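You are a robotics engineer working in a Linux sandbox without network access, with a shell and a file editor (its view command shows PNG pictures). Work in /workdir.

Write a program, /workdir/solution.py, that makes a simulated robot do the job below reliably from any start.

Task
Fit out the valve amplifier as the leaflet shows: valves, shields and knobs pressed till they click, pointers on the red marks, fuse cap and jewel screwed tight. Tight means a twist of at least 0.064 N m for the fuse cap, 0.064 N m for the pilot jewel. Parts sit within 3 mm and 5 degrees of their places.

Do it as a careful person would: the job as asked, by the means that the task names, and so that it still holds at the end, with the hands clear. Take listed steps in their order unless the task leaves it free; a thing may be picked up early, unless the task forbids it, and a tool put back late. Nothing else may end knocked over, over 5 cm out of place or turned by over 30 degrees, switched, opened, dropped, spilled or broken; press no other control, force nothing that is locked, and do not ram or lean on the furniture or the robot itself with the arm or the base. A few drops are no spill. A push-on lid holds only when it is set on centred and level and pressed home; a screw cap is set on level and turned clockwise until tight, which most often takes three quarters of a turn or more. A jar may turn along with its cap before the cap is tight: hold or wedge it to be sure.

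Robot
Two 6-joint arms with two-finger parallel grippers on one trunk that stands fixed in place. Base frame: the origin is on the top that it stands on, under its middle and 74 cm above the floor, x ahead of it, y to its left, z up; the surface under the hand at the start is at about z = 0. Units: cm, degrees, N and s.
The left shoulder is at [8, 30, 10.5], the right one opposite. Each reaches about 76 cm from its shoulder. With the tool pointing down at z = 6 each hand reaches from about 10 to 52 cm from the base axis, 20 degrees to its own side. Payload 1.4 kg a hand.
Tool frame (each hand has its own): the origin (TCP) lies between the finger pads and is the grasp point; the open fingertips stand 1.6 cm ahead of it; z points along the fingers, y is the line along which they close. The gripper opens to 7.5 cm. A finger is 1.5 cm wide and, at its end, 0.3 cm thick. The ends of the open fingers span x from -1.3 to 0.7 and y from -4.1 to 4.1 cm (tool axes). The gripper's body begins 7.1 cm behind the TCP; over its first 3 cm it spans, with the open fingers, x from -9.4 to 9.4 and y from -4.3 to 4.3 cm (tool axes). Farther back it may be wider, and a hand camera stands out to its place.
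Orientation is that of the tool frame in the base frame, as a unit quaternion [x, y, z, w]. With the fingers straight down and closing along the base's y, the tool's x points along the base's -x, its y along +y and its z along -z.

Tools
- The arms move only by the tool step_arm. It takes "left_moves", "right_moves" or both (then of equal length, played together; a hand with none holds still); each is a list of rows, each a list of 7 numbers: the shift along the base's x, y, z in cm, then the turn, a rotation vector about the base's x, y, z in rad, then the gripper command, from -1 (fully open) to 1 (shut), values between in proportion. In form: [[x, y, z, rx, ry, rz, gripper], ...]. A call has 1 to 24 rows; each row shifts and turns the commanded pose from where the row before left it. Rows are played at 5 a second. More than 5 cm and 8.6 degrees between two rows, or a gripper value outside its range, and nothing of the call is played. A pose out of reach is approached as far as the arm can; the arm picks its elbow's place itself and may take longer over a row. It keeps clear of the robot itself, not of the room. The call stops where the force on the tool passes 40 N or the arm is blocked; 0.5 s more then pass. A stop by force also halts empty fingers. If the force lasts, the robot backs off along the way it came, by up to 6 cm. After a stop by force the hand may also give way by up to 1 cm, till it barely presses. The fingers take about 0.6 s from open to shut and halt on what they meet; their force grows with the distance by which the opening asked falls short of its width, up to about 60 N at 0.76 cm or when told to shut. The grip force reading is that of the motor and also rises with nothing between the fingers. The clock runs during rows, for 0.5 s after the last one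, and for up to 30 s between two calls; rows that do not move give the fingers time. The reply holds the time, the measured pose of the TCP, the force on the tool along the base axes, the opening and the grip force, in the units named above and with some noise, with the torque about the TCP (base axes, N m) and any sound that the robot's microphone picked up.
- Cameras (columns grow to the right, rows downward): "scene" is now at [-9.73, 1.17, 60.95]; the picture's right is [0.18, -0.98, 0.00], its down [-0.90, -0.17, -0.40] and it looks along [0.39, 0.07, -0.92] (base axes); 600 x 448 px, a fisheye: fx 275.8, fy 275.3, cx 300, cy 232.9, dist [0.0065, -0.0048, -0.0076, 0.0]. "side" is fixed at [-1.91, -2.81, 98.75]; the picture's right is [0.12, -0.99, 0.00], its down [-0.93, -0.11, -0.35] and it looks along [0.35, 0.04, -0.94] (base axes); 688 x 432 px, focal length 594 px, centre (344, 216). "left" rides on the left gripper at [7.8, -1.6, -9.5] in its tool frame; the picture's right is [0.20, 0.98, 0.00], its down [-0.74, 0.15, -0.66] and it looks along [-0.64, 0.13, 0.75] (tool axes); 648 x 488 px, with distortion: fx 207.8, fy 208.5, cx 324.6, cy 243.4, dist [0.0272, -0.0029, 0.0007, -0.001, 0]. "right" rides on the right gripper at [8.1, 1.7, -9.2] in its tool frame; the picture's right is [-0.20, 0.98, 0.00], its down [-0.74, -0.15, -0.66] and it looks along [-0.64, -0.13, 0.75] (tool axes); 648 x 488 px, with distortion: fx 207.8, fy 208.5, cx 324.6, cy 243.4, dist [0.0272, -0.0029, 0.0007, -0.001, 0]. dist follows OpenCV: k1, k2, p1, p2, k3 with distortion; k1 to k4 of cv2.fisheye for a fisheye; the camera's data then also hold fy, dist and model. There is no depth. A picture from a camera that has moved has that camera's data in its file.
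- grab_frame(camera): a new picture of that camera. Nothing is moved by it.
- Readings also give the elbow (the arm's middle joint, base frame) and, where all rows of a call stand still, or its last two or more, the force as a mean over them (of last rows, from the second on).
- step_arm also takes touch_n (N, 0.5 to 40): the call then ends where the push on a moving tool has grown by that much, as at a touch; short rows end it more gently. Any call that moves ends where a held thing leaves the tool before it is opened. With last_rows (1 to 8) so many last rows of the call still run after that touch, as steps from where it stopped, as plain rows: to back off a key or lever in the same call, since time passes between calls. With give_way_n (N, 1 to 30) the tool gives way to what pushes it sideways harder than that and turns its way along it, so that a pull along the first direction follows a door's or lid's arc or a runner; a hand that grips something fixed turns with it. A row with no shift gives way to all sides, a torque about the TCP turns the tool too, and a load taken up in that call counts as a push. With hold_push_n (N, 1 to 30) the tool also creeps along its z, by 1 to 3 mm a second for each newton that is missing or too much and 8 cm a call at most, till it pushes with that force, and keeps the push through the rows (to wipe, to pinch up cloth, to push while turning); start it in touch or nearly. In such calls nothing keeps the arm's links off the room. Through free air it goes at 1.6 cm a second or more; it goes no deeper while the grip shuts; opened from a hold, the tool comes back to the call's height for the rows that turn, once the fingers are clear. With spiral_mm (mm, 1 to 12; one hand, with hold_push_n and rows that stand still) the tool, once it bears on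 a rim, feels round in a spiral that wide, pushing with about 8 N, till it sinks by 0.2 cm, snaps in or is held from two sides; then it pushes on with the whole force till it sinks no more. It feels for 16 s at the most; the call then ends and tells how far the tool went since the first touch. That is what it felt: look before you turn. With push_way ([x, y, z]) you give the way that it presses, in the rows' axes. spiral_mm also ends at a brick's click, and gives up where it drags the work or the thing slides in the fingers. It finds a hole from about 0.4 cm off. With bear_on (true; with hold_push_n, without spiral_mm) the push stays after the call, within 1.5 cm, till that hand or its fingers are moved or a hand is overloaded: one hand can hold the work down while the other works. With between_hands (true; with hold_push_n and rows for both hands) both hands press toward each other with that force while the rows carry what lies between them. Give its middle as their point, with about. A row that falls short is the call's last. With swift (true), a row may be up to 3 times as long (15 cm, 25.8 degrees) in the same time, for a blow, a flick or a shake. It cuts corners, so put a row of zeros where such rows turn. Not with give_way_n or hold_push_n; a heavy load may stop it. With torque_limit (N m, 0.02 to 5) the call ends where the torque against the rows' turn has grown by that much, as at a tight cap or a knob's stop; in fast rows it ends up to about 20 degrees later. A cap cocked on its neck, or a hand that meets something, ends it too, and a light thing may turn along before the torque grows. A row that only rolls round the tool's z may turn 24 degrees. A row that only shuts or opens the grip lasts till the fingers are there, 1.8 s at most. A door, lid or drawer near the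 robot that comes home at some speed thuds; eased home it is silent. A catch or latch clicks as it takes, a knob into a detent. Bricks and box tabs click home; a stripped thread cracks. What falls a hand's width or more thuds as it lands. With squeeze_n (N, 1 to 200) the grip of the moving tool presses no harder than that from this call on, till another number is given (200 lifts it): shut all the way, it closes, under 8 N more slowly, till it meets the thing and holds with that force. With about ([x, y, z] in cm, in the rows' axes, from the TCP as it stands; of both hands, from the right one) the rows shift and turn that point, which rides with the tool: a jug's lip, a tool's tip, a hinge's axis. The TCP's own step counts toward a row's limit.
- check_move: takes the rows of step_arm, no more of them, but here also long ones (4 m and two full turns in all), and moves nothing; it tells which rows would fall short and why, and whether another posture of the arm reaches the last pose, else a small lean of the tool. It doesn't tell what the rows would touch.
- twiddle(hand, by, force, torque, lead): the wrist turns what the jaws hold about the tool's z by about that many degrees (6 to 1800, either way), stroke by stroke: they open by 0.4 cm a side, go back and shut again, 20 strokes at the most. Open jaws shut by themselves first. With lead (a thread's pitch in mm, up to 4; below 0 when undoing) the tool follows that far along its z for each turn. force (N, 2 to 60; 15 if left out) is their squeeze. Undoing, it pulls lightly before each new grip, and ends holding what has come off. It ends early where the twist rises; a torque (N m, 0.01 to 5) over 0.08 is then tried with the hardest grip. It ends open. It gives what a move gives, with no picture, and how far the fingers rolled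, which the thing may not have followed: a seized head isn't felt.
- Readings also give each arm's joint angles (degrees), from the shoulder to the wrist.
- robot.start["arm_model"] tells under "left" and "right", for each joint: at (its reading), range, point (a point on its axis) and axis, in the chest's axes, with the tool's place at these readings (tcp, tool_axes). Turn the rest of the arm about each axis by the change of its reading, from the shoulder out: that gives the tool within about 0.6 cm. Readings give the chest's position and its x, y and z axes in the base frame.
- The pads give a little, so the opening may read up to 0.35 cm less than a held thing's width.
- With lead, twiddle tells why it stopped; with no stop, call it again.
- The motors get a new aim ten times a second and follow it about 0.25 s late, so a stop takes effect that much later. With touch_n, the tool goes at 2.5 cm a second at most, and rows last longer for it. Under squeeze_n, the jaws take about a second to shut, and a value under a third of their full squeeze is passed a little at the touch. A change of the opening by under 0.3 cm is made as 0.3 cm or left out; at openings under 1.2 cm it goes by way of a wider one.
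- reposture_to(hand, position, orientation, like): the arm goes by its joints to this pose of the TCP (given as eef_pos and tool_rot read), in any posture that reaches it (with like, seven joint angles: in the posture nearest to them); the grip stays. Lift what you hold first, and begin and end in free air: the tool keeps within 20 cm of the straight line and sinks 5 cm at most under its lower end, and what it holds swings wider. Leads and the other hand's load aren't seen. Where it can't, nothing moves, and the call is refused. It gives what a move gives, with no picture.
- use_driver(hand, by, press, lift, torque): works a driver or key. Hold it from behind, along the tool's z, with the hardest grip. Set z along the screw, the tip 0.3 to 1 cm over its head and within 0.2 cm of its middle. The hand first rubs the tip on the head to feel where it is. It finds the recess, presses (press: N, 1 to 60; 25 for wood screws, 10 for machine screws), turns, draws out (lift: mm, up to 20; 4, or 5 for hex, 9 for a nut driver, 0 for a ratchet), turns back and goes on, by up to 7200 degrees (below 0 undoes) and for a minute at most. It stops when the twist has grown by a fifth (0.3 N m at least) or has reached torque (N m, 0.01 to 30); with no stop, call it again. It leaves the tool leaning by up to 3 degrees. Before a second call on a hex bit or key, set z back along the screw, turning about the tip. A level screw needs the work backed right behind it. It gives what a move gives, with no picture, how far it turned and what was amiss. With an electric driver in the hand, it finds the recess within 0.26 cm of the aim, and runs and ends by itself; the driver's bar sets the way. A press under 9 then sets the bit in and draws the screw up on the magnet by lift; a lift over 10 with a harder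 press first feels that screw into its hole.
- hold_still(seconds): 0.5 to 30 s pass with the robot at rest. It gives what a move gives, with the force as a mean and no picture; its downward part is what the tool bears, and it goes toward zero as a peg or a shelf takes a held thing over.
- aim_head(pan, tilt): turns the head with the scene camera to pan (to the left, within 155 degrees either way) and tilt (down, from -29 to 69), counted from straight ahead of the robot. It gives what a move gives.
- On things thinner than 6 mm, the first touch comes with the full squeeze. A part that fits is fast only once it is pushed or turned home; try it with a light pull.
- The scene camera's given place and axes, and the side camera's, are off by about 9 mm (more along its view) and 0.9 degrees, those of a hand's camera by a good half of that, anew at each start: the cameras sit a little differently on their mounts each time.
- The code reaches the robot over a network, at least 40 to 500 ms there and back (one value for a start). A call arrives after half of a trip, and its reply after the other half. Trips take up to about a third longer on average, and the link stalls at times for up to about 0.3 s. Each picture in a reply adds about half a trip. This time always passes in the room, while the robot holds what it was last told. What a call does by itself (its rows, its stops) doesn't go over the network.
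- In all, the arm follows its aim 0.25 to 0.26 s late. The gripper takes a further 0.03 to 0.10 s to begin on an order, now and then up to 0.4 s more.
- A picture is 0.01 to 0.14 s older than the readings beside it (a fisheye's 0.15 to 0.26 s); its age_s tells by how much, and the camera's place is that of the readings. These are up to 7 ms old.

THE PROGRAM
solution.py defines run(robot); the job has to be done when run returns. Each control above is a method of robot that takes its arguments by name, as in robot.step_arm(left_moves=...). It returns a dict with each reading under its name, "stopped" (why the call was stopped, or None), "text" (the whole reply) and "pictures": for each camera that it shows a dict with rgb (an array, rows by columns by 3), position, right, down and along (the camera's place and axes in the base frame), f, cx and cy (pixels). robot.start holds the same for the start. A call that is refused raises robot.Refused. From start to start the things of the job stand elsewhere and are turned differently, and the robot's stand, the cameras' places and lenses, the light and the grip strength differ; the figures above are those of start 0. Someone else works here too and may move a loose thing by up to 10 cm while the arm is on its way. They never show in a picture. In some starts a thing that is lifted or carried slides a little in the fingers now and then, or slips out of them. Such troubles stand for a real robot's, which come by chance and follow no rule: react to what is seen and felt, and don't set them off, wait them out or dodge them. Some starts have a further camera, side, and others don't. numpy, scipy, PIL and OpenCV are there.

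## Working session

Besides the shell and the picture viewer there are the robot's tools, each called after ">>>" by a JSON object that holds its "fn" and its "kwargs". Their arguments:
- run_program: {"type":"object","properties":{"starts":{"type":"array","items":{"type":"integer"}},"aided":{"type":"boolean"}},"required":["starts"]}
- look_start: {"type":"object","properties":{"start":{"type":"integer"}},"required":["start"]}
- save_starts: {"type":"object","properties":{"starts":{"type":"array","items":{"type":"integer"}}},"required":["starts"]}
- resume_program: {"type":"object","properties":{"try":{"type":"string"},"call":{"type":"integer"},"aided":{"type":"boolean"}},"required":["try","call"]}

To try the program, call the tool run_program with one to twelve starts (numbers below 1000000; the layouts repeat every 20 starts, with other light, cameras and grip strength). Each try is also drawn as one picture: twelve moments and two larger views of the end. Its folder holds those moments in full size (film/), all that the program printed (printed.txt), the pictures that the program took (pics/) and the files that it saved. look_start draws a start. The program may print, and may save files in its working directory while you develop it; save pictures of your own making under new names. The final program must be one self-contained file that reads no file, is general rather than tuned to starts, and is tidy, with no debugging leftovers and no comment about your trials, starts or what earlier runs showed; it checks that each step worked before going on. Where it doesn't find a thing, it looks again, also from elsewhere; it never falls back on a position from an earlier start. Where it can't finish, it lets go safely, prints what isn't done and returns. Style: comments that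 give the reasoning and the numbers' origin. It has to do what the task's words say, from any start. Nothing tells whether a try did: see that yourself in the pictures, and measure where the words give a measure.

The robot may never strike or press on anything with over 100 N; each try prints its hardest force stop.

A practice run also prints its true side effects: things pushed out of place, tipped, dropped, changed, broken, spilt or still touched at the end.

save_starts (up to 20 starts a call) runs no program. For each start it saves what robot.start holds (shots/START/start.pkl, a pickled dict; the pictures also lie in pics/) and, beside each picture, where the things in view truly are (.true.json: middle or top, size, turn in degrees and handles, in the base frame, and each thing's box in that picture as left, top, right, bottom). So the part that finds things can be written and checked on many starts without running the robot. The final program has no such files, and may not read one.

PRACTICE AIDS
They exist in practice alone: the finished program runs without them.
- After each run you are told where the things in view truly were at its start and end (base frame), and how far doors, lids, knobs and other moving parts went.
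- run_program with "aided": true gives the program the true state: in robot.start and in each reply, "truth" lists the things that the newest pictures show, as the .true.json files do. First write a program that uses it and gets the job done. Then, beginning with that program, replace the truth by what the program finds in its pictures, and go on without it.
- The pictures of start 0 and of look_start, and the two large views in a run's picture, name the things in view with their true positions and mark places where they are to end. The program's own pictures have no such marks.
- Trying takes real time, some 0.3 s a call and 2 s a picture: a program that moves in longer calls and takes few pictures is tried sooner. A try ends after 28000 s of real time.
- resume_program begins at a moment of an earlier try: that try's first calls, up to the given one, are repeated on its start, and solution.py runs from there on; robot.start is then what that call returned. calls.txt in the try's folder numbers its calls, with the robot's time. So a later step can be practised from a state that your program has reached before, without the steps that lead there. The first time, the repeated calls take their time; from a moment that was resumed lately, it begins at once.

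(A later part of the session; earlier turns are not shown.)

```bash
cd /workdir && grep -v "settle x\|press " runs/031_start9/out.txt | cut -c1-300 | head -120
```

```text
   36 survey 20 [7, 9, 7] fuse cap [-5.7 30.1] 0.77; rectifier [ 2.1 24.5] 0.64; pilot jewel [-5.6 23.5] 0.63; power [ 8.7 31. ] 0.59; fuse [ 2.  31.1] 0.56; power [ 8.7 24.5] 0.54; ~pilot jewel [ 2.4 25.4] 0.53; ~pointer knob [-7.5 17.3] 0.45; ~power [ 1.9 24.5] 0.44; ~shield [ 2.9 24.5] 0.44
   78 survey 36 [0, 11, 14] pointer knob [ -5.6 -21.2] 0.79; preamp [  9.1 -28.5] 0.76; pointer knob [ -5.6 -33.7] 0.75; pointer knob [ -5.6 -27.5] 0.74; preamp [  9.2 -33.6] 0.73; shield [  1.5 -33.9] 0.71; preamp [  9.  -23.5] 0.70; shield [  1.6 -27.7] 0.65; shield [  1.5 -21.6] 0.64; ~fuse cap [
   78 TOPPLE 1 -140
   99 == preamp valve (-0.4, 5.8) call 41 cpu 31
   99  grasp right 40 11  [  9.04 -23.53  -5.4 ]
  103    sight 43 marks [0] score 0.61 at [  8.8  -23.34  -5.57] moved [-0.24  0.19 -0.17] tilt 0.0 yaw 11.3 | err [-0.2   0.16 -0.2 ] tilt 0 yaw 0.0
  108    sight 46 marks [0] score 0.56 at [  8.84 -23.31  -5.68] moved [ 0.04  0.03 -0.1 ] tilt 0.0 yaw 11.3 | err [-0.16  0.19 -0.31] tilt 0 yaw 0.0
  108   has left 46 valve shield [  1.57 -27.73  -5.4 ] [ -1.6  -30.8   -6.84]
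  125 survey 54 [0, 10, 13] pointer knob [ -5.7 -33.7] 0.75; pointer knob [ -5.6 -21.2] 0.74; preamp [  9.1 -28.5] 0.74; preamp [  9.3 -33.6] 0.73; pointer knob [ -5.6 -27.4] 0.72; shield [  1.5 -33.9] 0.71; preamp [  9.1 -23.5] 0.66; shield [  1.5 -21.5] 0.65; ~preamp [  1.  -33.7] 0.43
  125  grasped False 54 7.5
  125  grasp right 40 11  [  9.09 -23.51  -5.4 ]
  133    sight 56 marks [0] score 0.63 at [  8.92 -23.29  -5.34] moved [-0.16  0.23  0.06] tilt 0.0 yaw 11.2 | err [-0.08  0.21  0.03] tilt 0 yaw 0.0
  136    sight 58 marks [0] score 0.64 at [  8.93 -23.29  -5.35] moved [ 0.01  0.   -0.  ] tilt 0.0 yaw 11.2 | err [-0.07  0.21  0.02] tilt 0 yaw 0.0
  142  grasped True 61 1.98
  160    measure 68 marks [14, 30] score [ 0.35  0.34  0.   -0.3   0.  ] at [-0.19  5.7   1.43] moved [-0.    0.01 -0.26] tilt 0.1 yaw 9.9 | err [0.01 0.   0.  ] tilt 0 yaw -2.0
  169    measure 73 marks [13, 32] score [ 0.42  0.44  0.   -0.3   0.  ] at [-0.35  5.64  0.92] moved [-0.01 -0.01 -0.  ] tilt 0.3 yaw 9.5 | err [-0.05 -0.06 -0.01] tilt 1 yaw -2.0
  179    measure 78 marks [13, 35] score [ 0.31  0.4   0.   -0.3   0.  ] at [-0.47  5.85  1.14] moved [-0.01 -0.01 -0.01] tilt 0.2 yaw 9.8 | err [0.03 0.05 0.01] tilt 0 yaw -2.0
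  190    ! 84 step_arm ['heard: snap']
  195    check 89 marks [15, 22] score 0.52 at [-0.41  5.8   0.1 ] moved [-0.01 -0.   -0.03] tilt 0.0 yaw 0.0 | err [-0.01 -0.   -0.03] tilt 0 yaw -2.0
  195 == preamp valve (-0.4, 0.0) call 89 cpu 49
  195  grasp right 40 14  [  9.11 -28.48  -5.4 ]
  205    sight 92 marks [0] score 0.61 at [  9.05 -28.36  -5.34] moved [-0.06  0.12  0.06] tilt 0.0 yaw 13.6 | err [0.05 0.14 0.03] tilt 0 yaw 0.0
  212    sight 96 marks [0] score 0.58 at [  8.94 -28.27  -5.32] moved [-0.11  0.08  0.01] tilt 0.0 yaw 13.6 | err [-0.06  0.23  0.05] tilt 0 yaw 0.0
  219  grasped True 99 1.99
  234    measure 106 marks [10, 33] score [ 0.46  0.48  0.   -0.3   0.  ] at [-0.32 -0.08  2.04] moved [ 0.03  0.   -0.31] tilt 0.4 yaw 16.3 | err [-0.02  0.02  0.01] tilt 0 yaw 3.0
  244    measure 111 marks [9, 36] score [ 0.44  0.42  0.   -0.3   0.  ] at [-0.4   0.01  0.88] moved [-0.02 -0.   -0.02] tilt 1.3 yaw 16.5 | err [-0.    0.01  0.05] tilt 0 yaw 3.0
  252    ! 116 step_arm ['heard: snap']
  258    check 121 marks [12, 28] score 0.63 at [-0.41  0.02  0.12] moved [-0.01  0.02 -0.01] tilt 0.0 yaw 0.0 | err [-0.01  0.02 -0.01] tilt 1 yaw 3.0
  258 == preamp valve (-0.4, -5.8) call 121 cpu 57
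  258  grasp right 40 5  [  9.26 -33.63  -5.4 ]
  268    sight 124 marks [0] score 0.74 at [  8.88 -33.47  -5.52] moved [-0.38  0.16 -0.12] tilt 0.0 yaw 5.3 | err [-0.12  0.03 -0.15] tilt 0 yaw 0.0
  275    sight 128 marks [0] score 0.51 at [  8.81 -33.3   -5.53] moved [-0.07  0.18 -0.02] tilt 0.0 yaw 5.3 | err [-0.19  0.2  -0.16] tilt 0 yaw 0.0
  282  grasped True 131 1.98
  296    measure 138 marks [16, 34] score [ 0.58  0.49  0.2  -0.1   0.  ] at [-0.29 -5.82  1.97] moved [ 0.17  0.01 -0.09] tilt 0.6 yaw 11.3 | err [-0.09 -0.02  0.04] tilt 1 yaw 4.0
  306    measure 143 marks [16, 34] score [ 0.53  0.5   0.2  -0.1   0.  ] at [-0.41 -5.8   0.89] moved [-0.02  0.   -0.03] tilt 1.3 yaw 10.8 | err [-0.01  0.   -0.04] tilt 0 yaw 3.0
  315    ! 149 step_arm ['heard: snap']
  321    check 154 marks [16, 24] score 0.72 at [-0.43 -5.79  0.09] moved [-0.03  0.01 -0.04] tilt 0.0 yaw 0.0 | err [-0.03  0.01 -0.04] tilt 1 yaw 3.0
  321 == valve shield (-0.4, 5.8) call 154 cpu 64
  321  grasp right 40 30  [  1.48 -21.53  -5.4 ]
  327    sight 156 marks [15] score 0.78 at [  1.51 -21.46  -5.47] moved [ 0.03  0.06 -0.07] tilt 0.0 yaw 29.7 | err [ 0.01  0.04 -0.03] tilt 0 yaw 0.0
  330    sight 158 marks [9] score 0.76 at [  1.52 -21.41  -5.47] moved [0.01 0.05 0.  ] tilt 0.0 yaw 29.7 | err [ 0.02  0.09 -0.02] tilt 0 yaw 0.0
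  337  grasped True 161 2.94
  355    measure 169 marks [14, 12] score [0.79 0.64 0.1  0.   0.  ] at [-0.13  5.72  6.24] moved [ 0.05  0.01 -0.01] tilt 1.2 yaw 20.1 | err [-0.03 -0.08 -0.02] tilt 1 yaw -10.0
  364    measure 174 marks [11, 15] score [0.71 0.65 0.1  0.   0.  ] at [-0.4   5.79  5.43] moved [-0.   -0.01  0.  ] tilt 0.1 yaw 20.1 | err [-0.   -0.01 -0.03] tilt 1 yaw -10.0
  379    ! 182 step_arm ['heard: snap']
  385    check 187 marks [15, 16] score 0.64 at [-0.4   5.81 -0.01] moved [-0.    0.01 -0.01] tilt 0.0 yaw 0.0 | err [-0.    0.01  0.03] tilt 0 yaw -10.0
  385 == valve shield (-0.4, 0.0) call 187 cpu 72
  385  grasp right 40 6  [  1.48 -33.89  -5.4 ]
  396    sight 190 marks [0] score 0.75 at [  1.54 -33.91  -5.55] moved [ 0.06 -0.02 -0.15] tilt 0.0 yaw 6.3 | err [ 0.04 -0.01 -0.1 ] tilt 0 yaw 0.0
  401    sight 193 marks [0] score 0.8 at [  1.65 -33.82  -5.55] moved [ 0.1   0.09 -0.  ] tilt 0.0 yaw 6.3 | err [ 0.15  0.08 -0.1 ] tilt 0 yaw 0.0
  408  grasped True 196 2.93
  422    measure 203 marks [22, 14] score [0.75 0.69 0.   0.   0.  ] at [-0.57  0.02  6.29] moved [-0.06 -0.02  0.03] tilt 0.9 yaw 15.9 | err [ 0.03  0.02 -0.06] tilt 0 yaw 10.0
  429    measure 207 marks [21, 16] score [0.66 0.72 0.   0.   0.  ] at [-0.34 -0.06  5.55] moved [-0. -0.  0.] tilt 0.5 yaw 15.8 | err [ 0.06 -0.06 -0.  ] tilt 1 yaw 9.0
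  441    ! 213 step_arm ['heard: snap']
  447    check 218 marks [22, 23] score 0.73 at [-0.41  0.   -0.01] moved [-0.01  0.   -0.01] tilt 0.0 yaw 0.0 | err [-0.01  0.    0.04] tilt 0 yaw 9.0
  447 == valve shield (-0.4, -5.8) call 218 cpu 80
  468 survey 228 [0, 9, 10, 0, 0] pointer knob [ -5.6 -21.3] 0.77; pointer knob [ -5.6 -27.5] 0.74; pointer knob [ -5.7 -33.7] 0.74; FALLEN48 [ -1.6 -30.7] 0.61; ~FALLEN-132 [ -1.2 -30.7] 0.51; ~FALLEN-87 [ 10.6 -32.9] 0.43; ~FALLEN92 [  9.3 -32.3] 0.42
  468  grasp right -15 48 SPARE 0 [ -1.62 -30.73  -5.4 ]
  503    sight 230 marks [26] score 0.48 at [ -1.87 -30.57  -5.31] moved [-0.24  0.16  0.09] tilt 0.0 yaw 46.3 | err [-0.27  0.23  1.53] tilt 90 yaw 45.0
  511    sight 234 marks [19] score 0.61 at [ -1.6  -30.8   -5.31] moved [ 0.27 -0.22 -0.  ] tilt 0.0 yaw 45.5 | err [-0.    0.    1.53] tilt 90 yaw 45.0
  518  grasped True 237 2.87
  518  set_down 237 [-6.5  9.5  0. ] 48
  539  grasp left 35 -37  [-6.5  9.5  0. ]
  553    sight 248 marks [23] score 0.63 at [-6.09  9.58  0.02] moved [0.41 0.08 0.02] tilt 0.0 yaw -37.1 | err [ 0.11 -0.02  0.07] tilt 180 yaw 92.0
  556    sight 250 marks [23] score 0.64 at [-6.11  9.59  0.04] moved [-0.02  0.01  0.01] tilt 0.0 yaw -37.1 | err [ 0.09 -0.01  0.08] tilt 180 yaw 92.0
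  563  grasped True 253 2.88
  576    measure 259 marks [22, 23] score [ 0.69  0.65 -0.2  -0.2   0.  ] at [-0.47 -5.64  5.97] moved [-0.18  0.06 -0.21] tilt 1.0 yaw -10.4 | err [0.03 0.06 0.02] tilt 179 yaw 124.0
  584    measure 263 marks [22, 24] score [ 0.66  0.65 -0.2  -0.2   0.  ] at [-0.45 -5.76  5.74] moved [-0.01  0.    0.  ] tilt 0.3 yaw -9.9 | err [-0.05  0.04 -0.02] tilt 179 yaw 124.0
  602    measure 270 marks [19, 24] score [ 0.15  0.7  -0.3   0.1   9.  ] at [-1.36 -5.59  6.81] moved [-0.8   0.16  0.38] tilt 10.4 yaw -9.9 | err [-0.36  0.11  0.15] tilt 160 yaw 126.0
  612    measure 275 marks [19, 15] score [ 0.18  0.56 -0.2   0.1   3.  ] at [ 0.12 -5.87  5.62] moved [ 0.47 -0.09  0.01] tilt 4.6 yaw -10.1 | err [ 0.62 -0.07  0.17] tilt 170 yaw 124.0
  621    measure 280 marks [18, 19] score [ 0.27  0.66 -0.2   0.1   9.  ] at [-0.62 -5.68  5.74] moved [-0.32  0.05  0.04] tilt 2.8 yaw -9.7 | err [0.08 0.02 0.18] tilt 166 yaw 125.0
  631    measure 285 marks [18, 16] score [ 0.23  0.62 -0.3   0.1   9.  ] at [-0.64 -5.85  5.7 ] moved [-0.23  0.06  0.  ] tilt 1.4 yaw -9.8 | err [-0.04  0.05  0.14] tilt 169 yaw 125.0
  640    measure 290 marks [18, 14] score [ 0.19  0.7  -0.3   0.1   9.  ] at [-0.32 -5.78  5.69] moved [ 0.05 -0.03 -0.02] tilt 0.8 yaw -10.1 | err [ 0.18 -0.08  0.13] tilt 171 yaw 124.0
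  647    ! 291 step_arm ['heard: pop']
  663    measure 299 marks [15, 16] score [ 0.28  0.66 -0.4   0.2   6.  ] at [-0.61 -5.86  6.12] moved [-0.01 -0.01  0.07] tilt 1.0 yaw -10.0 | err [0.09 0.04 0.16] tilt 170 yaw 124.0
  672    measure 304 marks [16, 16] score [ 0.38  0.61 -0.5   0.2   6.  ] at [-0.43 -5.74  5.6 ] moved [-0.08  0.02  0.  ] tilt 0.4 yaw -9.7 | err [-0.03  0.06  0.24] tilt 169 yaw 125.0
  682 PRINT Trying again: the valve shield doesn't go into its seat.
  682  recover 307 [(array([ 0.31, -5.91, 10.39]), 2.85), (array([-14.9 , -27.02,   6.28]), 1.38)]
  682    truth left [('preamp valve', array([ 1.3 , -7.7 , -0.37]), -19, 64), ('valve shield', array([-0.4 ,  5.8 , -0.04]), -10, 0), ('valve shield', array([-0.6 , -5.9 ,  5.86]), 126, 158), ('valve shield', array([-0.4 ,  0.  , -0.04]), 9, 0)]
  682    truth right [('preamp valve', array([ 1.3 , -7.7 , -0.37]), -19, 64), ('valve shield', array([-0.4 ,  5.8 , -0.04]), -10, 0), ('valve shield', array([-0.6 , -5.9 ,  5.86]), 126, 158), ('valve shield', array([-0.4 ,  0.  , -0.04]), 9, 0)]
  682    truth scene [('preamp valve', array([ 1.3 , -7.7 , -0.37]), -19, 64), ('valve shield', array([-0.4 ,  5.8 , -0.04]), -10, 0), ('valve shield', array([-0.6 , -5.9 ,  5.86]), 126, 158), ('valve shield', array([-0.4 ,  0.  , -0.04]), 9, 0)]
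  682 == valve shield (-0.4, -5.8) call 310 cpu 261
  698    measure 317 marks [24, 15] score [ 0.03  0.39 -0.2   0.2   0.  ] at [ 0.45 -6.    6.21] moved [ 0.94 -0.2   0.07] tilt 7.9 yaw -9.6 | err [ 1.15 -0.2   0.05] tilt 157 yaw 127.0
  708    measure 322 marks [24, 25] score [-0.02  0.48 -0.3   0.3   3.  ] at [-0.63 -5.63  5.64] moved [-0.35  0.07  0.12] tilt 2.4 yaw -9.9 | err [ 0.37 -0.03  0.08] tilt 149 yaw 129.0
  718    measure 327 marks [24, 23] score [ 0.18  0.31 -0.1   0.1   0.  ] at [-0.08 -5.91  5.42] moved [ 0.41 -0.08 -0.19] tilt 1.8 yaw -9.9 | err [ 0.92 -0.11 -0.14] tilt 152 yaw 128.0
  725    measure 331 marks [24, 25] score [ 0.    0.36 -0.1   0.2   0.  ] at [-0.43 -5.77  5.68] moved [-0.01  0.01  0.15] tilt 0.6 yaw -10.0 | err [ 0.77 -0.17  0.02] tilt 149 yaw 129.0
  750    ! 334 step_arm ['the left tool went since the first touch: [0.01, -0.01, -0.01]']
  768    measure 342 marks [19, 24] score [ 0.2   0.37 -0.2   0.2   0.  ] at [-0.44 -5.71  6.39] moved [-0.11  0.02 -0.06] tilt 0.6 yaw -9.8 | err [ 0.76 -0.11 -0.16] tilt 147 yaw 130.0
  776    measure 346 marks [18, 25] score [ 0.16  0.36 -0.1   0.2   0.  ] at [-0.28 -5.77  5.62] moved [ 0.1  -0.03  0.01] tilt 0.7 yaw -10.0 | err [ 0.82 -0.17 -0.14] tilt 146 yaw 130.0
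  783    measure 350 marks [17, 25] score [ 0.18  0.46 -0.1   0.3   3.  ] at [-0.71 -5.72  5.68] moved [-0.29  0.06  0.12] tilt 3.6 yaw -10.0 | err [ 0.59 -0.02  0.03] tilt 147 yaw 129.0
  793    measure 355 marks [17, 22] score [0.18 0.44 0.   0.3  3.  ] at [-0.28 -5.79  5.69] moved [ 0.13 -0.03 -0.01] tilt 0.8 yaw -9.9 | err [ 0.82 -0.19  0.03] tilt 151 yaw 128.0
  802    measure 360 marks [17, 24] score [ 0.09  0.45 -0.1   0.3   3.  ] at [-0.58 -5.74  5.5 ] moved [-0.07  0.02 -0.02] tilt 0.5 yaw -9.9 | err [ 0.72 -0.14  0.05] tilt 150 yaw 129.0
  826    ! 363 step_arm ['the left tool went since the first touch: [-0.06, -0.08, -0.04]']
  851    measure 372 marks [28, 20] score [-0.11  0.39  0.1   0.3   0.  ] at [ 0.05 -5.9   6.47] moved [ 0.55 -0.12  0.02] tilt 3.8 yaw -10.0 | err [ 1.35 -0.3  -0.08] tilt 144 yaw 131.0
  857    measure 375 marks [28, 28] score [-0.1  0.4  0.1  0.3  0. ] at [-0.43 -5.75  5.74] moved [-0.03  0.    0.03] tilt 0.4 yaw -9.8 | err [ 1.17 -0.25 -0.11] tilt 140 yaw 132.0
  878    ! 388 step_arm ['stopped in row 2 (left hand): the force on the tool passed its limit at 40 N (the readings are from after the stop); the commanded pose is now the mea']
  882 PRINT Trying again: the valve shield doesn't click.
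  882  recover 390 [(array([-0.48, -5.66, 11.17]), 2.85), (array([ 16.2 , -25.22,  12.74]), 1.38)]
  882    truth left [('preamp valve', array([ 1.3 , -7.7 , -0.37]), -15, 64), ('valve shield', array([-0.4 ,  5.8 , -0.04]), -10, 0), ('valve shield', array([-1.8 , -5.5 ,  7.25]), 134, 137), ('valve shield', array([-0.4 ,  0.  , -0.04]), 9, 0)]
  882    truth right [('preamp valve', array([ 1.3 , -7.7 , -0.37]), -15, 64), ('valve shield', array([-0.4 ,  5.8 , -0.04]), -10, 0), ('valve shield', array([-1.8 , -5.5 ,  7.25]), 134, 137), ('valve shield', array([-0.4 ,  0.  , -0.04]), 9, 0)]
  882    truth scene [('preamp valve', array([ 1.3 , -7.7 , -0.37]), -15, 64), ('valve shield', array([-0.4 ,  5.8 , -0.04]), -10, 0), ('valve shield', array([-1.8 , -5.5 ,  7.25]), 134, 137), ('valve shield', array([-0.4 ,  0.  , -0.04]), 9, 0)]
  882 == valve shield (-0.4, -5.8) call 393 cpu 297
  890    measure 398 marks [32, 25] score [-0.11  0.36  0.    0.4   0.  ] at [-0.59 -5.66  6.52] moved [-0.1   0.02  0.08] tilt 0.5 yaw -9.9 | err [ 1.21 -0.16 -0.14] tilt 135 yaw 135.0
  900    measure 403 marks [31, 27] score [0.02 0.34 0.3  0.3  0.  ] at [-0.11 -5.85  5.44] moved [ 0.28 -0.04 -0.09] tilt 0.3 yaw -9.9 | err [ 1.49 -0.25 -0.31] tilt 135 yaw 135.0
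  906    measure 406 marks [31, 30] score [-0.13  0.39  0.2   0.4   0.  ] at [-0.53 -5.75  5.71] moved [-0.15  0.02  0.07] tilt 0.7 yaw -9.8 | err [ 1.27 -0.25 -0.25] tilt 135 yaw 135.0
  914    measure 410 marks [31, 29] score [0.04 0.28 0.2  0.2  0.  ] at [-0.46 -5.81  5.43] moved [ 0.01  0.01 -0.21] tilt 0.2 yaw -10.0 | err [ 1.34 -0.21 -0.42] tilt 136 yaw 134.0
  935    ! 423 step_arm ['stopped in row 2 (left hand): the force on the tool passed its limit at 40 N (the readings are from after the stop); the commanded pose is now the mea']
  939 PRINT Trying again: the valve shield doesn't click.
  939  recover 425 [(array([-0.63, -5.7 , 11.2 ]), 2.83), (array([ 11.9 , -13.89,   9.07]), 1.38)]
  939    truth left [('preamp valve', array([ 1.3 , -7.7 , -0.37]), -16, 64), ('valve shield', array([-0.4 ,  5.8 , -0.04]), -10, 0), ('valve shield', array([-2.  , -5.5 ,  7.36]), 136, 132), ('valve shield', array([-0.4 ,  0.  , -0.04]), 9, 0)]
  939    truth right [('preamp valve', array([ 1.3 , -7.7 , -0.37]), -16, 64), ('valve shield', array([-0.4 ,  5.8 , -0.04]), -10, 0), ('valve shield', array([-2.  , -5.5 ,  7.36]), 136, 132), ('valve shield', array([-0.4 ,  0.  , -0.04]), 9, 0)]
  939    truth scene [('preamp valve', array([ 1.3 , -7.7 , -0.37]), -16, 64), ('valve shield', array([-0.4 ,  5.8 , -0.04]), -10, 0), ('valve shield', array([-2.  , -5.5 ,  7.36]), 136, 132), ('valve shield', array([-0.4 ,  0.  , -0.04]), 9, 0)]
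  939 == valve shield (-0.4, -5.8) call 428 cpu 310
  947    measure 434 marks [31, 24] score [-0.   0.4  0.6  0.8  0. ] at [-0.13 -5.9   7.33] moved [ 0.32 -0.09  0.64] tilt 0.8 yaw -9.8 | err [ 1.77 -0.3   0.08] tilt 131 yaw 137.0
  955    measure 438 marks [32, 31] score [-0.16  0.24 -0.1  -0.1   0.  ] at [-1.08 -5.62  4.68] moved [-0.63  0.12 -0.89] tilt 1.2 yaw -9.9 | err [ 1.22 -0.22 -0.78] tilt 132 yaw 136.0
  966    measure 443 marks [32, 25] score [-0.12  0.26  0.1  -0.1   0.  ] at [-0.19 -5.88  5.62] moved [ 0.19 -0.04 -0.05] tilt 0.5 yaw -9.7 | err [ 1.31 -0.28 -0.93] tilt 131 yaw 137.0
  976    measure 448 marks [32, 25] score [-0.1   0.28  0.1  -0.1   0.  ] at [-0.32 -5.73  5.55] moved [-0.02  0.   -0.01] tilt 0.5 yaw -9.6 | err [ 1.28 -0.23 -0.91] tilt 131 yaw 137.0
  986    measure 453 marks [32, 25] score [-0.11  0.23  0.1  -0.1   0.  ] at [-0.41 -5.69  5.61] moved [-0.02 -0.    0.01] tilt 0.7 yaw -9.9 | err [ 1.29 -0.19 -0.85] tilt 131 yaw 136.0
 1005    ! 465 step_arm ['stopped in row 2 (left hand): the force on the tool passed its limit at 40 N (the readings are from after the stop); the commanded pose is now the mea']
 1010 PRINT Giving up: the valve shield doesn't click.
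```

```bash
cd /workdir && sed -n 1,396p dev/p3_parts.py
```

```text
# ---------------------------------------------------------------------------------------------
# The parts, and finding them by their edges
# ---------------------------------------------------------------------------------------------

HALF_TURN = pose(np.zeros(3), yaw(180))
DARK, ANY, LIGHT = 1, 0, -1  # the shade inside an edge, which runs anticlockwise round that inside


def sides(shade, low, high):
    """Both outlines of a round piece from (radius, z) to (radius, z), as rows of an edge table.

    A row holds a point, the edge's direction there and its shade; x is toward the camera. From
    about eight radii away the outline lies 83 degrees round from the front.
    """
    low, high = np.array(low), np.array(high)
    count = max(3, round(np.linalg.norm(high - low) / 0.4))
    rows = []
    for share in (np.arange(count) + 0.5) / count:
        (radius, z), (outward, upward) = low + share * (high - low), unit(high - low)
        for way in (1, -1):
            out = yaw(83 * way)[:, 0]
            rows.append([*(radius * out + z * UP), *(way * (outward * out + upward * UP)), shade])
    return rows


def arc(shade, radius, z, first=-70, last=70):
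    """A piece of a ring, in degrees from the front."""
    count = max(6, round(np.radians(last - first) * radius / 0.3))
    turns = [yaw(angle) for angle in np.linspace(first, last, count)]
    return [[*(radius * axes[:, 0] + z * UP), *axes[:, 1], shade] for axes in turns]


def strip(shade, z, *corners, pitch=0.22):
    """Straight level edges from corner to corner; these turn with the part, not with the camera."""
    rows = []
    for first, second in itertools.pairwise(np.array(corners, float)):
        count = max(2, round(np.linalg.norm(second - first) / pitch))
        for share in (np.arange(count) + 0.5) / count:
            rows.append([*(first + share * (second - first)), z, *unit(second - first), 0, shade])
    return rows


def facing(frames, view):
    """The cosine of the angle from each frame's x to the camera."""
    return (unit(view.frame[:3, 3] - frames[..., :3, 3]) * frames[..., :3, 0]).sum(-1)


class Shape:
    """The edges that a part shows, in its own frame: z up its axis from its lowest point."""

    def __init__(self, rings, dome=None, strips=(), lie=None):
        self.rings, self.strips = np.reshape(rings, (-1, 7)), np.reshape(strips, (-1, 7))
        self.dome = dome  # (shade, radius, height, z of its widest ring)
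        self.lie = lie  # for a part on its side: its own frame in an upright one under its middle
        self.size = len(self.rings) + len(self.strips) + 12 * bool(dome)

    def edges(self, eyes):
        """Points, directions and shades as seen from each of the eyes (in the part's frame)."""
        table = np.repeat(self.rings[None], len(eyes), 0)
        distance = np.hypot(eyes[:, :1], eyes[:, 1:2])
        if self.dome:  # its outline is half an ellipse that leans back the higher the eye is
            shade, radius, height, z = self.dome
            rise = np.arctan2((eyes[:, 2:] - z) / height, distance / radius)
            back, up = -radius * np.sin(rise), height * np.cos(rise)
            angles = np.linspace(0.15, 2.99, 12)
            sin, cos = np.sin(angles), np.cos(angles)
            rows = np.broadcast_arrays(back * sin, radius * cos, z + up * sin,
                                       back * cos, -radius * sin, up * cos, shade)
            table = np.concatenate([table, np.stack(rows, -1)], 1)
        cos, sin = eyes[:, :1] / distance, eyes[:, 1:2] / distance
        for x, y in ((0, 1), (3, 4)):
            table[..., x], table[..., y] = (cos * table[..., x] - sin * table[..., y],
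                                            sin * table[..., x] + cos * table[..., y])
        table = np.concatenate([table, np.repeat(self.strips[None], len(eyes), 0)], 1)
        return table[..., :3], table[..., 3:6], table[0, :, 6]

    def outline(self, view, frames, hide):
        """The edges of the part at several poses: points, pixels, outward normals, shades, and
        whether each is in sight; hide(points, view) tells which aren't."""
        if self.lie is not None:  # the end toward the eye counts as its top
            ahead = facing(frames, view)[:, None, None] > 0
            frames = frames @ np.where(ahead, self.lie, HALF_TURN @ self.lie)
        back = frames[:, :3, :3].transpose(0, 2, 1)
        eyes = ((view.frame[:3, 3] - frames[:, None, :3, 3]) @ frames[:, :3, :3])[:, 0]
        points, ways, shades = self.edges(eyes)
        points = points @ back + frames[:, None, :3, 3]
        pixels = view.pixels(points)
        along = unit(view.pixels(points + 0.01 * ways @ back) - pixels)
        shown = view.inside(pixels, 4) & ~hide(points, view)
        return points, pixels, along[..., ::-1] * [-1, 1], shades, shown

    def evidence(self, view, frames, hide, blur):
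        """For each pose: how many edge points the picture bears out, and how many it shows."""
        sums = []
        for first in range(0, len(frames), 2000):  # in lots, to spare the memory
            _, pixels, normals, shades, shown = self.outline(view, frames[first:first + 2000], hide)
            field = view.sample(pixels, view.edge_field(blur), cv2.INTER_LINEAR)
            sums.append([(edge_agreement(field, normals, shades) * shown).sum(1), shown.sum(1)])
        return np.hstack(sums)

    def score(self, views, frames, hide, blur=0.7):
        """How well the pictures' edges agree with each pose: 0 on average, near 1 at best.

        A pose that shows under 40 % of its edges can't get full marks from those few.
        """
        agreed, shown = sum(self.evidence(view, frames, hide, blur) for view in views)
        return agreed / np.maximum(shown, 0.4 * self.size * len(views))

    def fit(self, views, frame, cover, hide):
        """The pose near `frame` that puts the edges on the pictures' edges, finer than a pixel.

        `cover` is the covariance of the step (see nudged) from `frame` to the true pose.
        """
        expected = frame
        for width in (1.6, 1.2, 0.9, 0.7, 0.7):
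            normal = np.linalg.inv(cover)
            pull = normal @ step_between(frame, expected)
            for view in views:
                points, pixels, normals, shades, shown = self.outline(view, frame[None], hide)
                points, pixels, normals = points[0], pixels[0], normals[0]
                miss, weight = nearest_edges(view, pixels, normals, shades, width)
                weight *= shown[0] / 0.7 ** 2  # neighbours share errors: good to 0.7 pixels only
                own = carry(inverse(frame), points)
                moved = [carry(nudged(frame, step), own) for step in 1e-4 * np.eye(6)]
                slope = ((view.pixels(moved) - pixels) * normals).sum(-1).T / 1e-4
                normal = normal + slope.T @ (weight[:, None] * slope)
                pull = pull + slope.T @ (weight * miss)
            frame = nudged(frame, np.linalg.solve(normal, pull))
        return frame


def nearest_edges(view, pixels, normals, shades, width):
    """How many pixels along each normal the likeliest edge lies, and a weight from 0 to 1 for it.

    Edges farther off than `width` pixels count for little.
    """
    offsets = np.arange(-12, 13) / 4
    across = pixels[:, None] + offsets[:, None] * normals[:, None]
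    along = normals[:, None, ::-1] * [-1, 1]
    profile = np.mean([view.sample(across + aside * along) for aside in (-1, 0, 1)], 0)
    rise, signs = profile[:, 4:] - profile[:, :-4], shades[:, None, None]
    strength = np.linalg.norm(np.where(signs, np.maximum(rise * signs, 0), rise), axis=-1)
    middle, offsets = strength[:, 1:-1], offsets[3:-3]
    peaks = (middle >= strength[:, :-2]) & (middle > strength[:, 2:])
    miss = offsets[(peaks * np.sqrt(middle) * np.exp(-0.5 * (offsets / width) ** 2)).argmax(1)]
    field = view.sample((pixels + miss[:, None] * normals)[None], view.edge_field(0.7))[0]
    weight = np.clip(edge_agreement(field, normals, shades), 0, 1) * peaks.any(1)
    return miss, weight / (1 + (miss / width) ** 2) ** 2


def edge_agreement(field, normals, shades):
    """Up to 1 where the picture has the edge with the right shade, down to -1 for one across it."""
    across = (field * normals).sum(-1)
    fitting = np.where(across * shades >= 0, across ** 2, 0)
    return fitting - ((field ** 2).sum(-1) - across ** 2)


def finger_flare(z):
    """The tool's x at a finger's edge away from the camera; the other edge is at x = 0.75."""
    return np.interp(-z, [-1.6, 0, 2, 5.3], [-0.6, -2.1, -4.2, -9.4])


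def behind_fingers(points, eye, tool, width):
    """Which points a finger hides from the eye, with 1.5 mm to spare."""
    points, eye = carry(inverse(tool), points), carry(inverse(tool), eye)
    hidden = np.zeros(points.shape[:-1], bool)
    for y in (width / 2 + np.array([0.15, 0.5])) * [[1], [-1]]:
        for face in y:
            share = (face - points[..., 1]) / (eye[1] - points[..., 1] + 1e-9)
            x, _, z = np.moveaxis(points + share[..., None] * (eye - points), -1, 0)
            on_finger = (z < 1.75) & (x < 0.9) & (x > finger_flare(z) - 0.15)
            hidden |= on_finger & (share > 0) & (share < 1)
    return hidden


def hide_nothing(points, view):
    return np.zeros(points.shape[:-1], bool)


def heading_of(frame):
    return np.degrees(np.arctan2(frame[1, 0], frame[0, 0]))


def standing(place, z, heading):
    """An upright pose at the x and y of a place."""
    return pose([place[0], place[1], z], yaw(heading))


def upright(points, degrees=0):
    """Upright poses at an array of points."""
    frames = np.tile(pose(np.zeros(3), yaw(degrees)), (points.size // 3, 1, 1))
    frames[:, :3, 3] = points.reshape(-1, 3)
    return frames


def octal_shape(base, length):
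    """A big valve: dark base, light mica disc, glass, and the dark mirror under its top."""
    return Shape(
        sides(DARK, (1.57, 1.2), (1.64, base)) + arc(DARK, 1.55, 1.12) + arc(ANY, 1.34, base + 0.62)
        + sides(ANY, (1.5, base + 0.5), (1.5, length - 1.3)) + arc(ANY, 1.32, length - 1.46),
        dome=(ANY, 1.38, 0.8, length - 1.15))


@dataclasses.dataclass(eq=False)
class Kind:
    """A kind of part. Heights count from its foot, or for the foot itself from the panel."""

    name: str
    shape: Shape
    radius: float
    length: float
    width: float    # the jaws' opening when they hold it
    squeeze: float  # N: hard where the pads have to pass on a push, light on the thin fuse
    tips: float     # how high the fingertips end on it: clear of the rack and of the seat
    ahead: float    # how far ahead of the TCP the pads take it
    rim: float      # the foot's height where it first meets its seat,
    entered: float  # below which it has gone in,
    home: float     # and where it ends
    racked: bool = False       # it can't stand by itself, and waits in a rack
    ground: float = MAT_Z      # its foot's height where it waits
    hole: tuple = ()           # the edge of its hole in the rack, where its own edges are too few
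    twists: tuple = ()         # the headings, from its own, at which it can be taken; any if none
    roll: float = 0            # degrees by which the hand leans sideways round a lying part
    becomes: object = None     # the kind that it is once it has been set down
    least_score: float = 0.42  # of a find; a plain outline fits stray edges better and needs more

    def __post_init__(self):
        shape, self.becomes = self.shape, self.becomes or self
        self.at_rest = Shape([*shape.rings, *self.hole], shape.dome, shape.strips, shape.lie)

    def grip(self, tilt, twist=0):
        """The tool's pose on the part; the hand heads `twist` degrees off the part's x."""
        axes = pointing(tilt, twist)
        over_tips = -axes[2, 2] * (1.6 - self.ahead) + 0.6 * abs(axes[2, 0])  # to the lower corner
        return self.rolled() @ pose(UP * (self.tips + over_tips) - axes[:, 2] * self.ahead, axes)

    def rolled(self):
        """The roll about a lying shield's axis; being round, it needn't be rolled back later."""
        return LYING @ pose(np.zeros(3), yaw(self.roll)) @ inverse(LYING)

    def foot(self):
        """The frame that it is set down by, in the one that it is found by."""
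        return LYING if self is FALLEN else self.rolled()

    def opening(self):
        """Of the jaws round it: 8 mm to spare on each side, less where there is little room."""
        cramped = self is KNOB or self.roll
        return round(self.width + (0.9 if cramped else 1.2 if self.twists else 1.7), 1)

    def hull(self):
        ring = [self.radius * yaw(angle)[:, 0] for angle in range(0, 360, 60)]
        return np.vstack([ring + UP * z for z in np.linspace(0, self.length, 4)])


RECTIFIER = Kind(
    "rectifier valve", octal_shape(3.5, 7.8), radius=1.65, length=7.8, width=3.0, squeeze=45,
    tips=3.75, ahead=0, rim=1.2, entered=1.18, home=0.08, racked=True, ground=-4.82)
POWER = Kind(
    "power valve", octal_shape(3.0, 9.2), radius=1.65, length=9.2, width=3.0, squeeze=45,
    tips=3.6, ahead=0, rim=1.2, entered=1.18, home=0.08, racked=True, ground=-4.82)
PREAMP = Kind(
    "preamp valve",
    Shape(sides(ANY, (1.05, 1.0), (1.05, 4.4))  # the glass, and the dark works inside it
          + sides(DARK, (0.57, 1.5), (0.57, 3.1)) + sides(DARK, (0.89, 3.7), (0.89, 4.1))
          + arc(DARK, 0.55, 1.4, -50, 50) + arc(ANY, 0.88, 3.82) + arc(ANY, 0.86, 1.24),
          dome=(ANY, 0.93, 0.7, 4.15)),
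    radius=1.05, length=5.3, width=2.0, squeeze=45,
    tips=2.2, ahead=0.2, rim=0.8, entered=0.9, home=0.13, racked=True)
SHIELD = Kind(
    "valve shield",
    Shape(sides(ANY, (1.51, 0.1), (1.51, 5.6)) + arc(ANY, 1.5, 0) + arc(ANY, 1.4, 5.84, 105, 255)
          + arc(ANY, 1.42, 5.85) + arc(DARK, 0.48, 5.85, 0, 320)),  # its top has a small hole
    radius=1.5, length=5.85, width=2.9, squeeze=45,
    tips=2.8, ahead=0, rim=5.3, entered=1.0, home=0, least_score=0.5)
FUSE = Kind(
    "fuse",
    Shape(sides(ANY, (0.3, 0.1), (0.3, 2.5)) + sides(DARK, (0.3, 2.5), (0.3, 3.1))
          + arc(ANY, 0.28, 0) + arc(ANY, 0.28, 3.19, 105, 255) + arc(ANY, 0.28, 3.19)),
    radius=0.3, length=3.2, width=0.55, squeeze=15,
    tips=2.15, ahead=1.1, rim=1.7, entered=0.5, home=0, racked=True,
    hole=arc(DARK, 0.42, 1.72, -110, 110))
CAP = Kind(
    "fuse cap",
    Shape(sides(DARK, (1.04, 0.05), (1.04, 2.5)) + arc(DARK, 1.03, 0)
          + arc(DARK, 0.95, 2.68, 105, 255) + arc(ANY, 0.9, 2.68)),
    radius=1.05, length=2.7, width=2.0, squeeze=20,
    tips=1.1, ahead=0.8, rim=3.2, entered=1.4, home=0.93)
JEWEL = Kind(
    "pilot jewel",
    Shape(arc(DARK, 1.02, 1.16, -85, 85) + arc(ANY, 1.03, -0.04)
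          + sides(ANY, (1.05, 0.1), (1.05, 1.1)), dome=(DARK, 0.81, 0.83, 1.12)),
    radius=1.05, length=1.9, width=2.0, squeeze=20,
    tips=0.35, ahead=1.1, rim=1.4, entered=0.72, home=0.33)
# A knob is held by its bar, whose flat sides turn the pointer into line with the jaws.
KNOB = Kind(
    "pointer knob",
    Shape(sides(DARK, (1.12, 0.05), (1.12, 1.1)) + arc(DARK, 1.12, 0),
          strips=strip(LIGHT, 2.15, (0.35, -0.09), (1.7, -0.09))  # the white line, then the bar
          + strip(LIGHT, 2.15, (1.7, 0.09), (0.35, 0.09))
          + strip(ANY, 2.15, (1.5, 0.12), (0.6, 0.47), (-1.28, 0.47),
                  (-1.28, -0.47), (0.6, -0.47), (1.5, -0.12))),
    radius=1.15, length=2.2, width=0.9, squeeze=55,
    tips=1.4, ahead=1.2, rim=1.33, entered=1.15, home=0.28, twists=(0,), least_score=0.5)

# Grips that serve only to set a part down better. The jaws can hold a knob's skirt up to 33 degrees
# off its bar before they touch that. A fallen shield is stood up by a grip along its axis; where
# there is no room for that, it is first moved as it lies, held by its side or by its ends. Beside
# something tall the hand leans away: each 12 degrees take the palm 1.5 cm aside.
LYING = pose([-SHIELD.length / 2, 0, SHIELD.radius], turn([0, np.pi / 2, 0]))
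SKIRT = dataclasses.replace(KNOB, width=2.2, squeeze=30, tips=0.35, twists=(-28, 28), becomes=KNOB)
FALLEN = dataclasses.replace(
    SHIELD, radius=3, length=3, tips=0.4, ahead=0.8, twists=(0, 180), becomes=SHIELD,
    shape=Shape(sides(ANY, (1.51, 0.1), (1.51, 5.6)) + 2 * arc(ANY, 1.5, 0)
                + arc(ANY, 1.47, 5.83, 0, 345), lie=LYING))
BY_SIDE = dataclasses.replace(FALLEN, tips=0.7, becomes=FALLEN)
BY_ENDS = dataclasses.replace(BY_SIDE, width=5.75, twists=(-90, 90))
LEANING = [dataclasses.replace(BY_SIDE, tips=0.9, roll=roll) for roll in (12, -12, 24, -24)]
# A fallen shield's ends: the small hole in its top, and the dark mouth with its lit rim.
CLOSED_END = Shape(arc(DARK, 0.48, 5.85, 0, 330), lie=LYING)
OPEN_END = Shape(arc(DARK, 1.3, 5.85, 40, 320) + arc(LIGHT, 1.53, 5.85, 95, 265), lie=LYING)

# From the head: the light panel, the transformers' feet on it, and the foot of the dark front.
CHASSIS = Shape([], strips=(
    strip(LIGHT, 0, (2, 16), (-8.5, 16), (-8.5, -16), (2, -16), pitch=1)
    + strip(LIGHT, 0, (8.5, -8.5), (8.5, 8.5), pitch=1)
    + strip(DARK, 0, (2.3, 14.8), (2.3, 9.2), pitch=1)
    + strip(DARK, 0, (2.3, -9.2), (2.3, -14.8), pitch=1)
    + strip(DARK, MAT_Z, (-8.5, 16), (-8.5, -16), pitch=1.5)))


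@dataclasses.dataclass(eq=False)
class Part:
    kind: Kind
    frame: np.ndarray  # of its foot, where it was last seen standing
    score: float = 1.0  # how surely it was seen

    def serves_as(self, kind):
        return self.kind.becomes is kind.becomes


def redness(views, point):
    """From 0 on grey to 1 on a deep red, in the view where the point is the reddest."""
    colours = np.array([view.sample(view.pixels(point)[None, None])[0, 0] for view in views])
    return np.clip(3 * (colours[:, 0] - 2 * colours[:, 1]) / (colours[:, 0] + 20), 0, 1).max()


def top_end_ahead(views, frame, hide):
    """Whether a fallen shield's closed end is toward the frame's x; views that face an end tell."""
    votes, near = 0, frame @ upright(level_grid((-0.4, 0.4), (-0.4, 0.4), 0, 10))
    for view in views:
        closed, hollow = (end.score([view], near, hide).max() for end in (CLOSED_END, OPEN_END))
        cosine = facing(frame, view)
        lead = closed - hollow - 0.1  # the smaller ring is the likelier to fit by chance
        votes += lead * np.sign(cosine) * max(abs(cosine) - 0.25, 0)
    return votes > 0


def score_map(views, kind, grid, hide):
    """How well a part's round edges fit at each place of a level grid of 2.5 mm.

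    Away from the panel's print each view is a few millimetres off, so each may shift the part.
    """
    shape, scores = Shape(kind.at_rest.rings, kind.at_rest.dome, (), kind.shape.lie), -1
    for degrees in range(0, 180, 12) if kind is FALLEN else [0]:
        frames, agreed, shown = upright(grid, degrees), 0, 0
        for view in views:
            sums = shape.evidence(view, frames, hide, 1.0).reshape(2, *grid.shape[:2])
            agreed, shown = agreed + cv2.dilate(sums[0], np.ones((3, 3))), shown + sums[1]
        scores = np.maximum(scores, agreed / np.maximum(shown, 0.5 * shape.size * len(views)))
    return scores


def find_parts(views, kind, grid, hide):
    """The six likeliest parts of a kind: the score map's peaks, each searched closely."""
    scores, parts = score_map(views, kind, grid, hide), []
    turns = np.arange(0, 360, 8) if kind.twists else [0]
    for _ in range(6):
        x, y, z = peak = grid[np.unravel_index(scores.argmax(), scores.shape)]
        scores[np.linalg.norm(grid - peak, axis=-1) < 1.5] = -1
        near = level_grid((x - 0.5, x + 0.5), (y - 0.5, y + 0.5), z, 8).reshape(-1, 3)
        frames = np.vstack([upright(near, degrees) for degrees in turns])
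        sums = np.array([kind.at_rest.evidence(view, frames, hide, 0.7) for view in views])
        sums = sums.reshape(len(views), 2, len(turns), len(near))
        best = sums[:, 0].max(-1).sum(0).argmax()
        agreed, shown = sums[:, 0, best], sums[:, 1, best].mean(-1)
        place = np.average(near[agreed.argmax(-1)], 0, np.maximum(agreed.max(-1), 0.01))
        score = agreed.max(-1).sum() / max(shown.sum(), 0.5 * kind.at_rest.size * len(views))
        frame = standing(place, z, turns[best])
        if kind is JEWEL:  # its few edges fit many a round thing, but nothing else is so red
            score += 0.4 * redness(views, place + UP * 1.5) - 0.2
        if kind is FALLEN and not top_end_ahead(views, frame, hide):
            frame = frame @ HALF_TURN
        parts.append(Part(kind, frame, score))
    return parts
```

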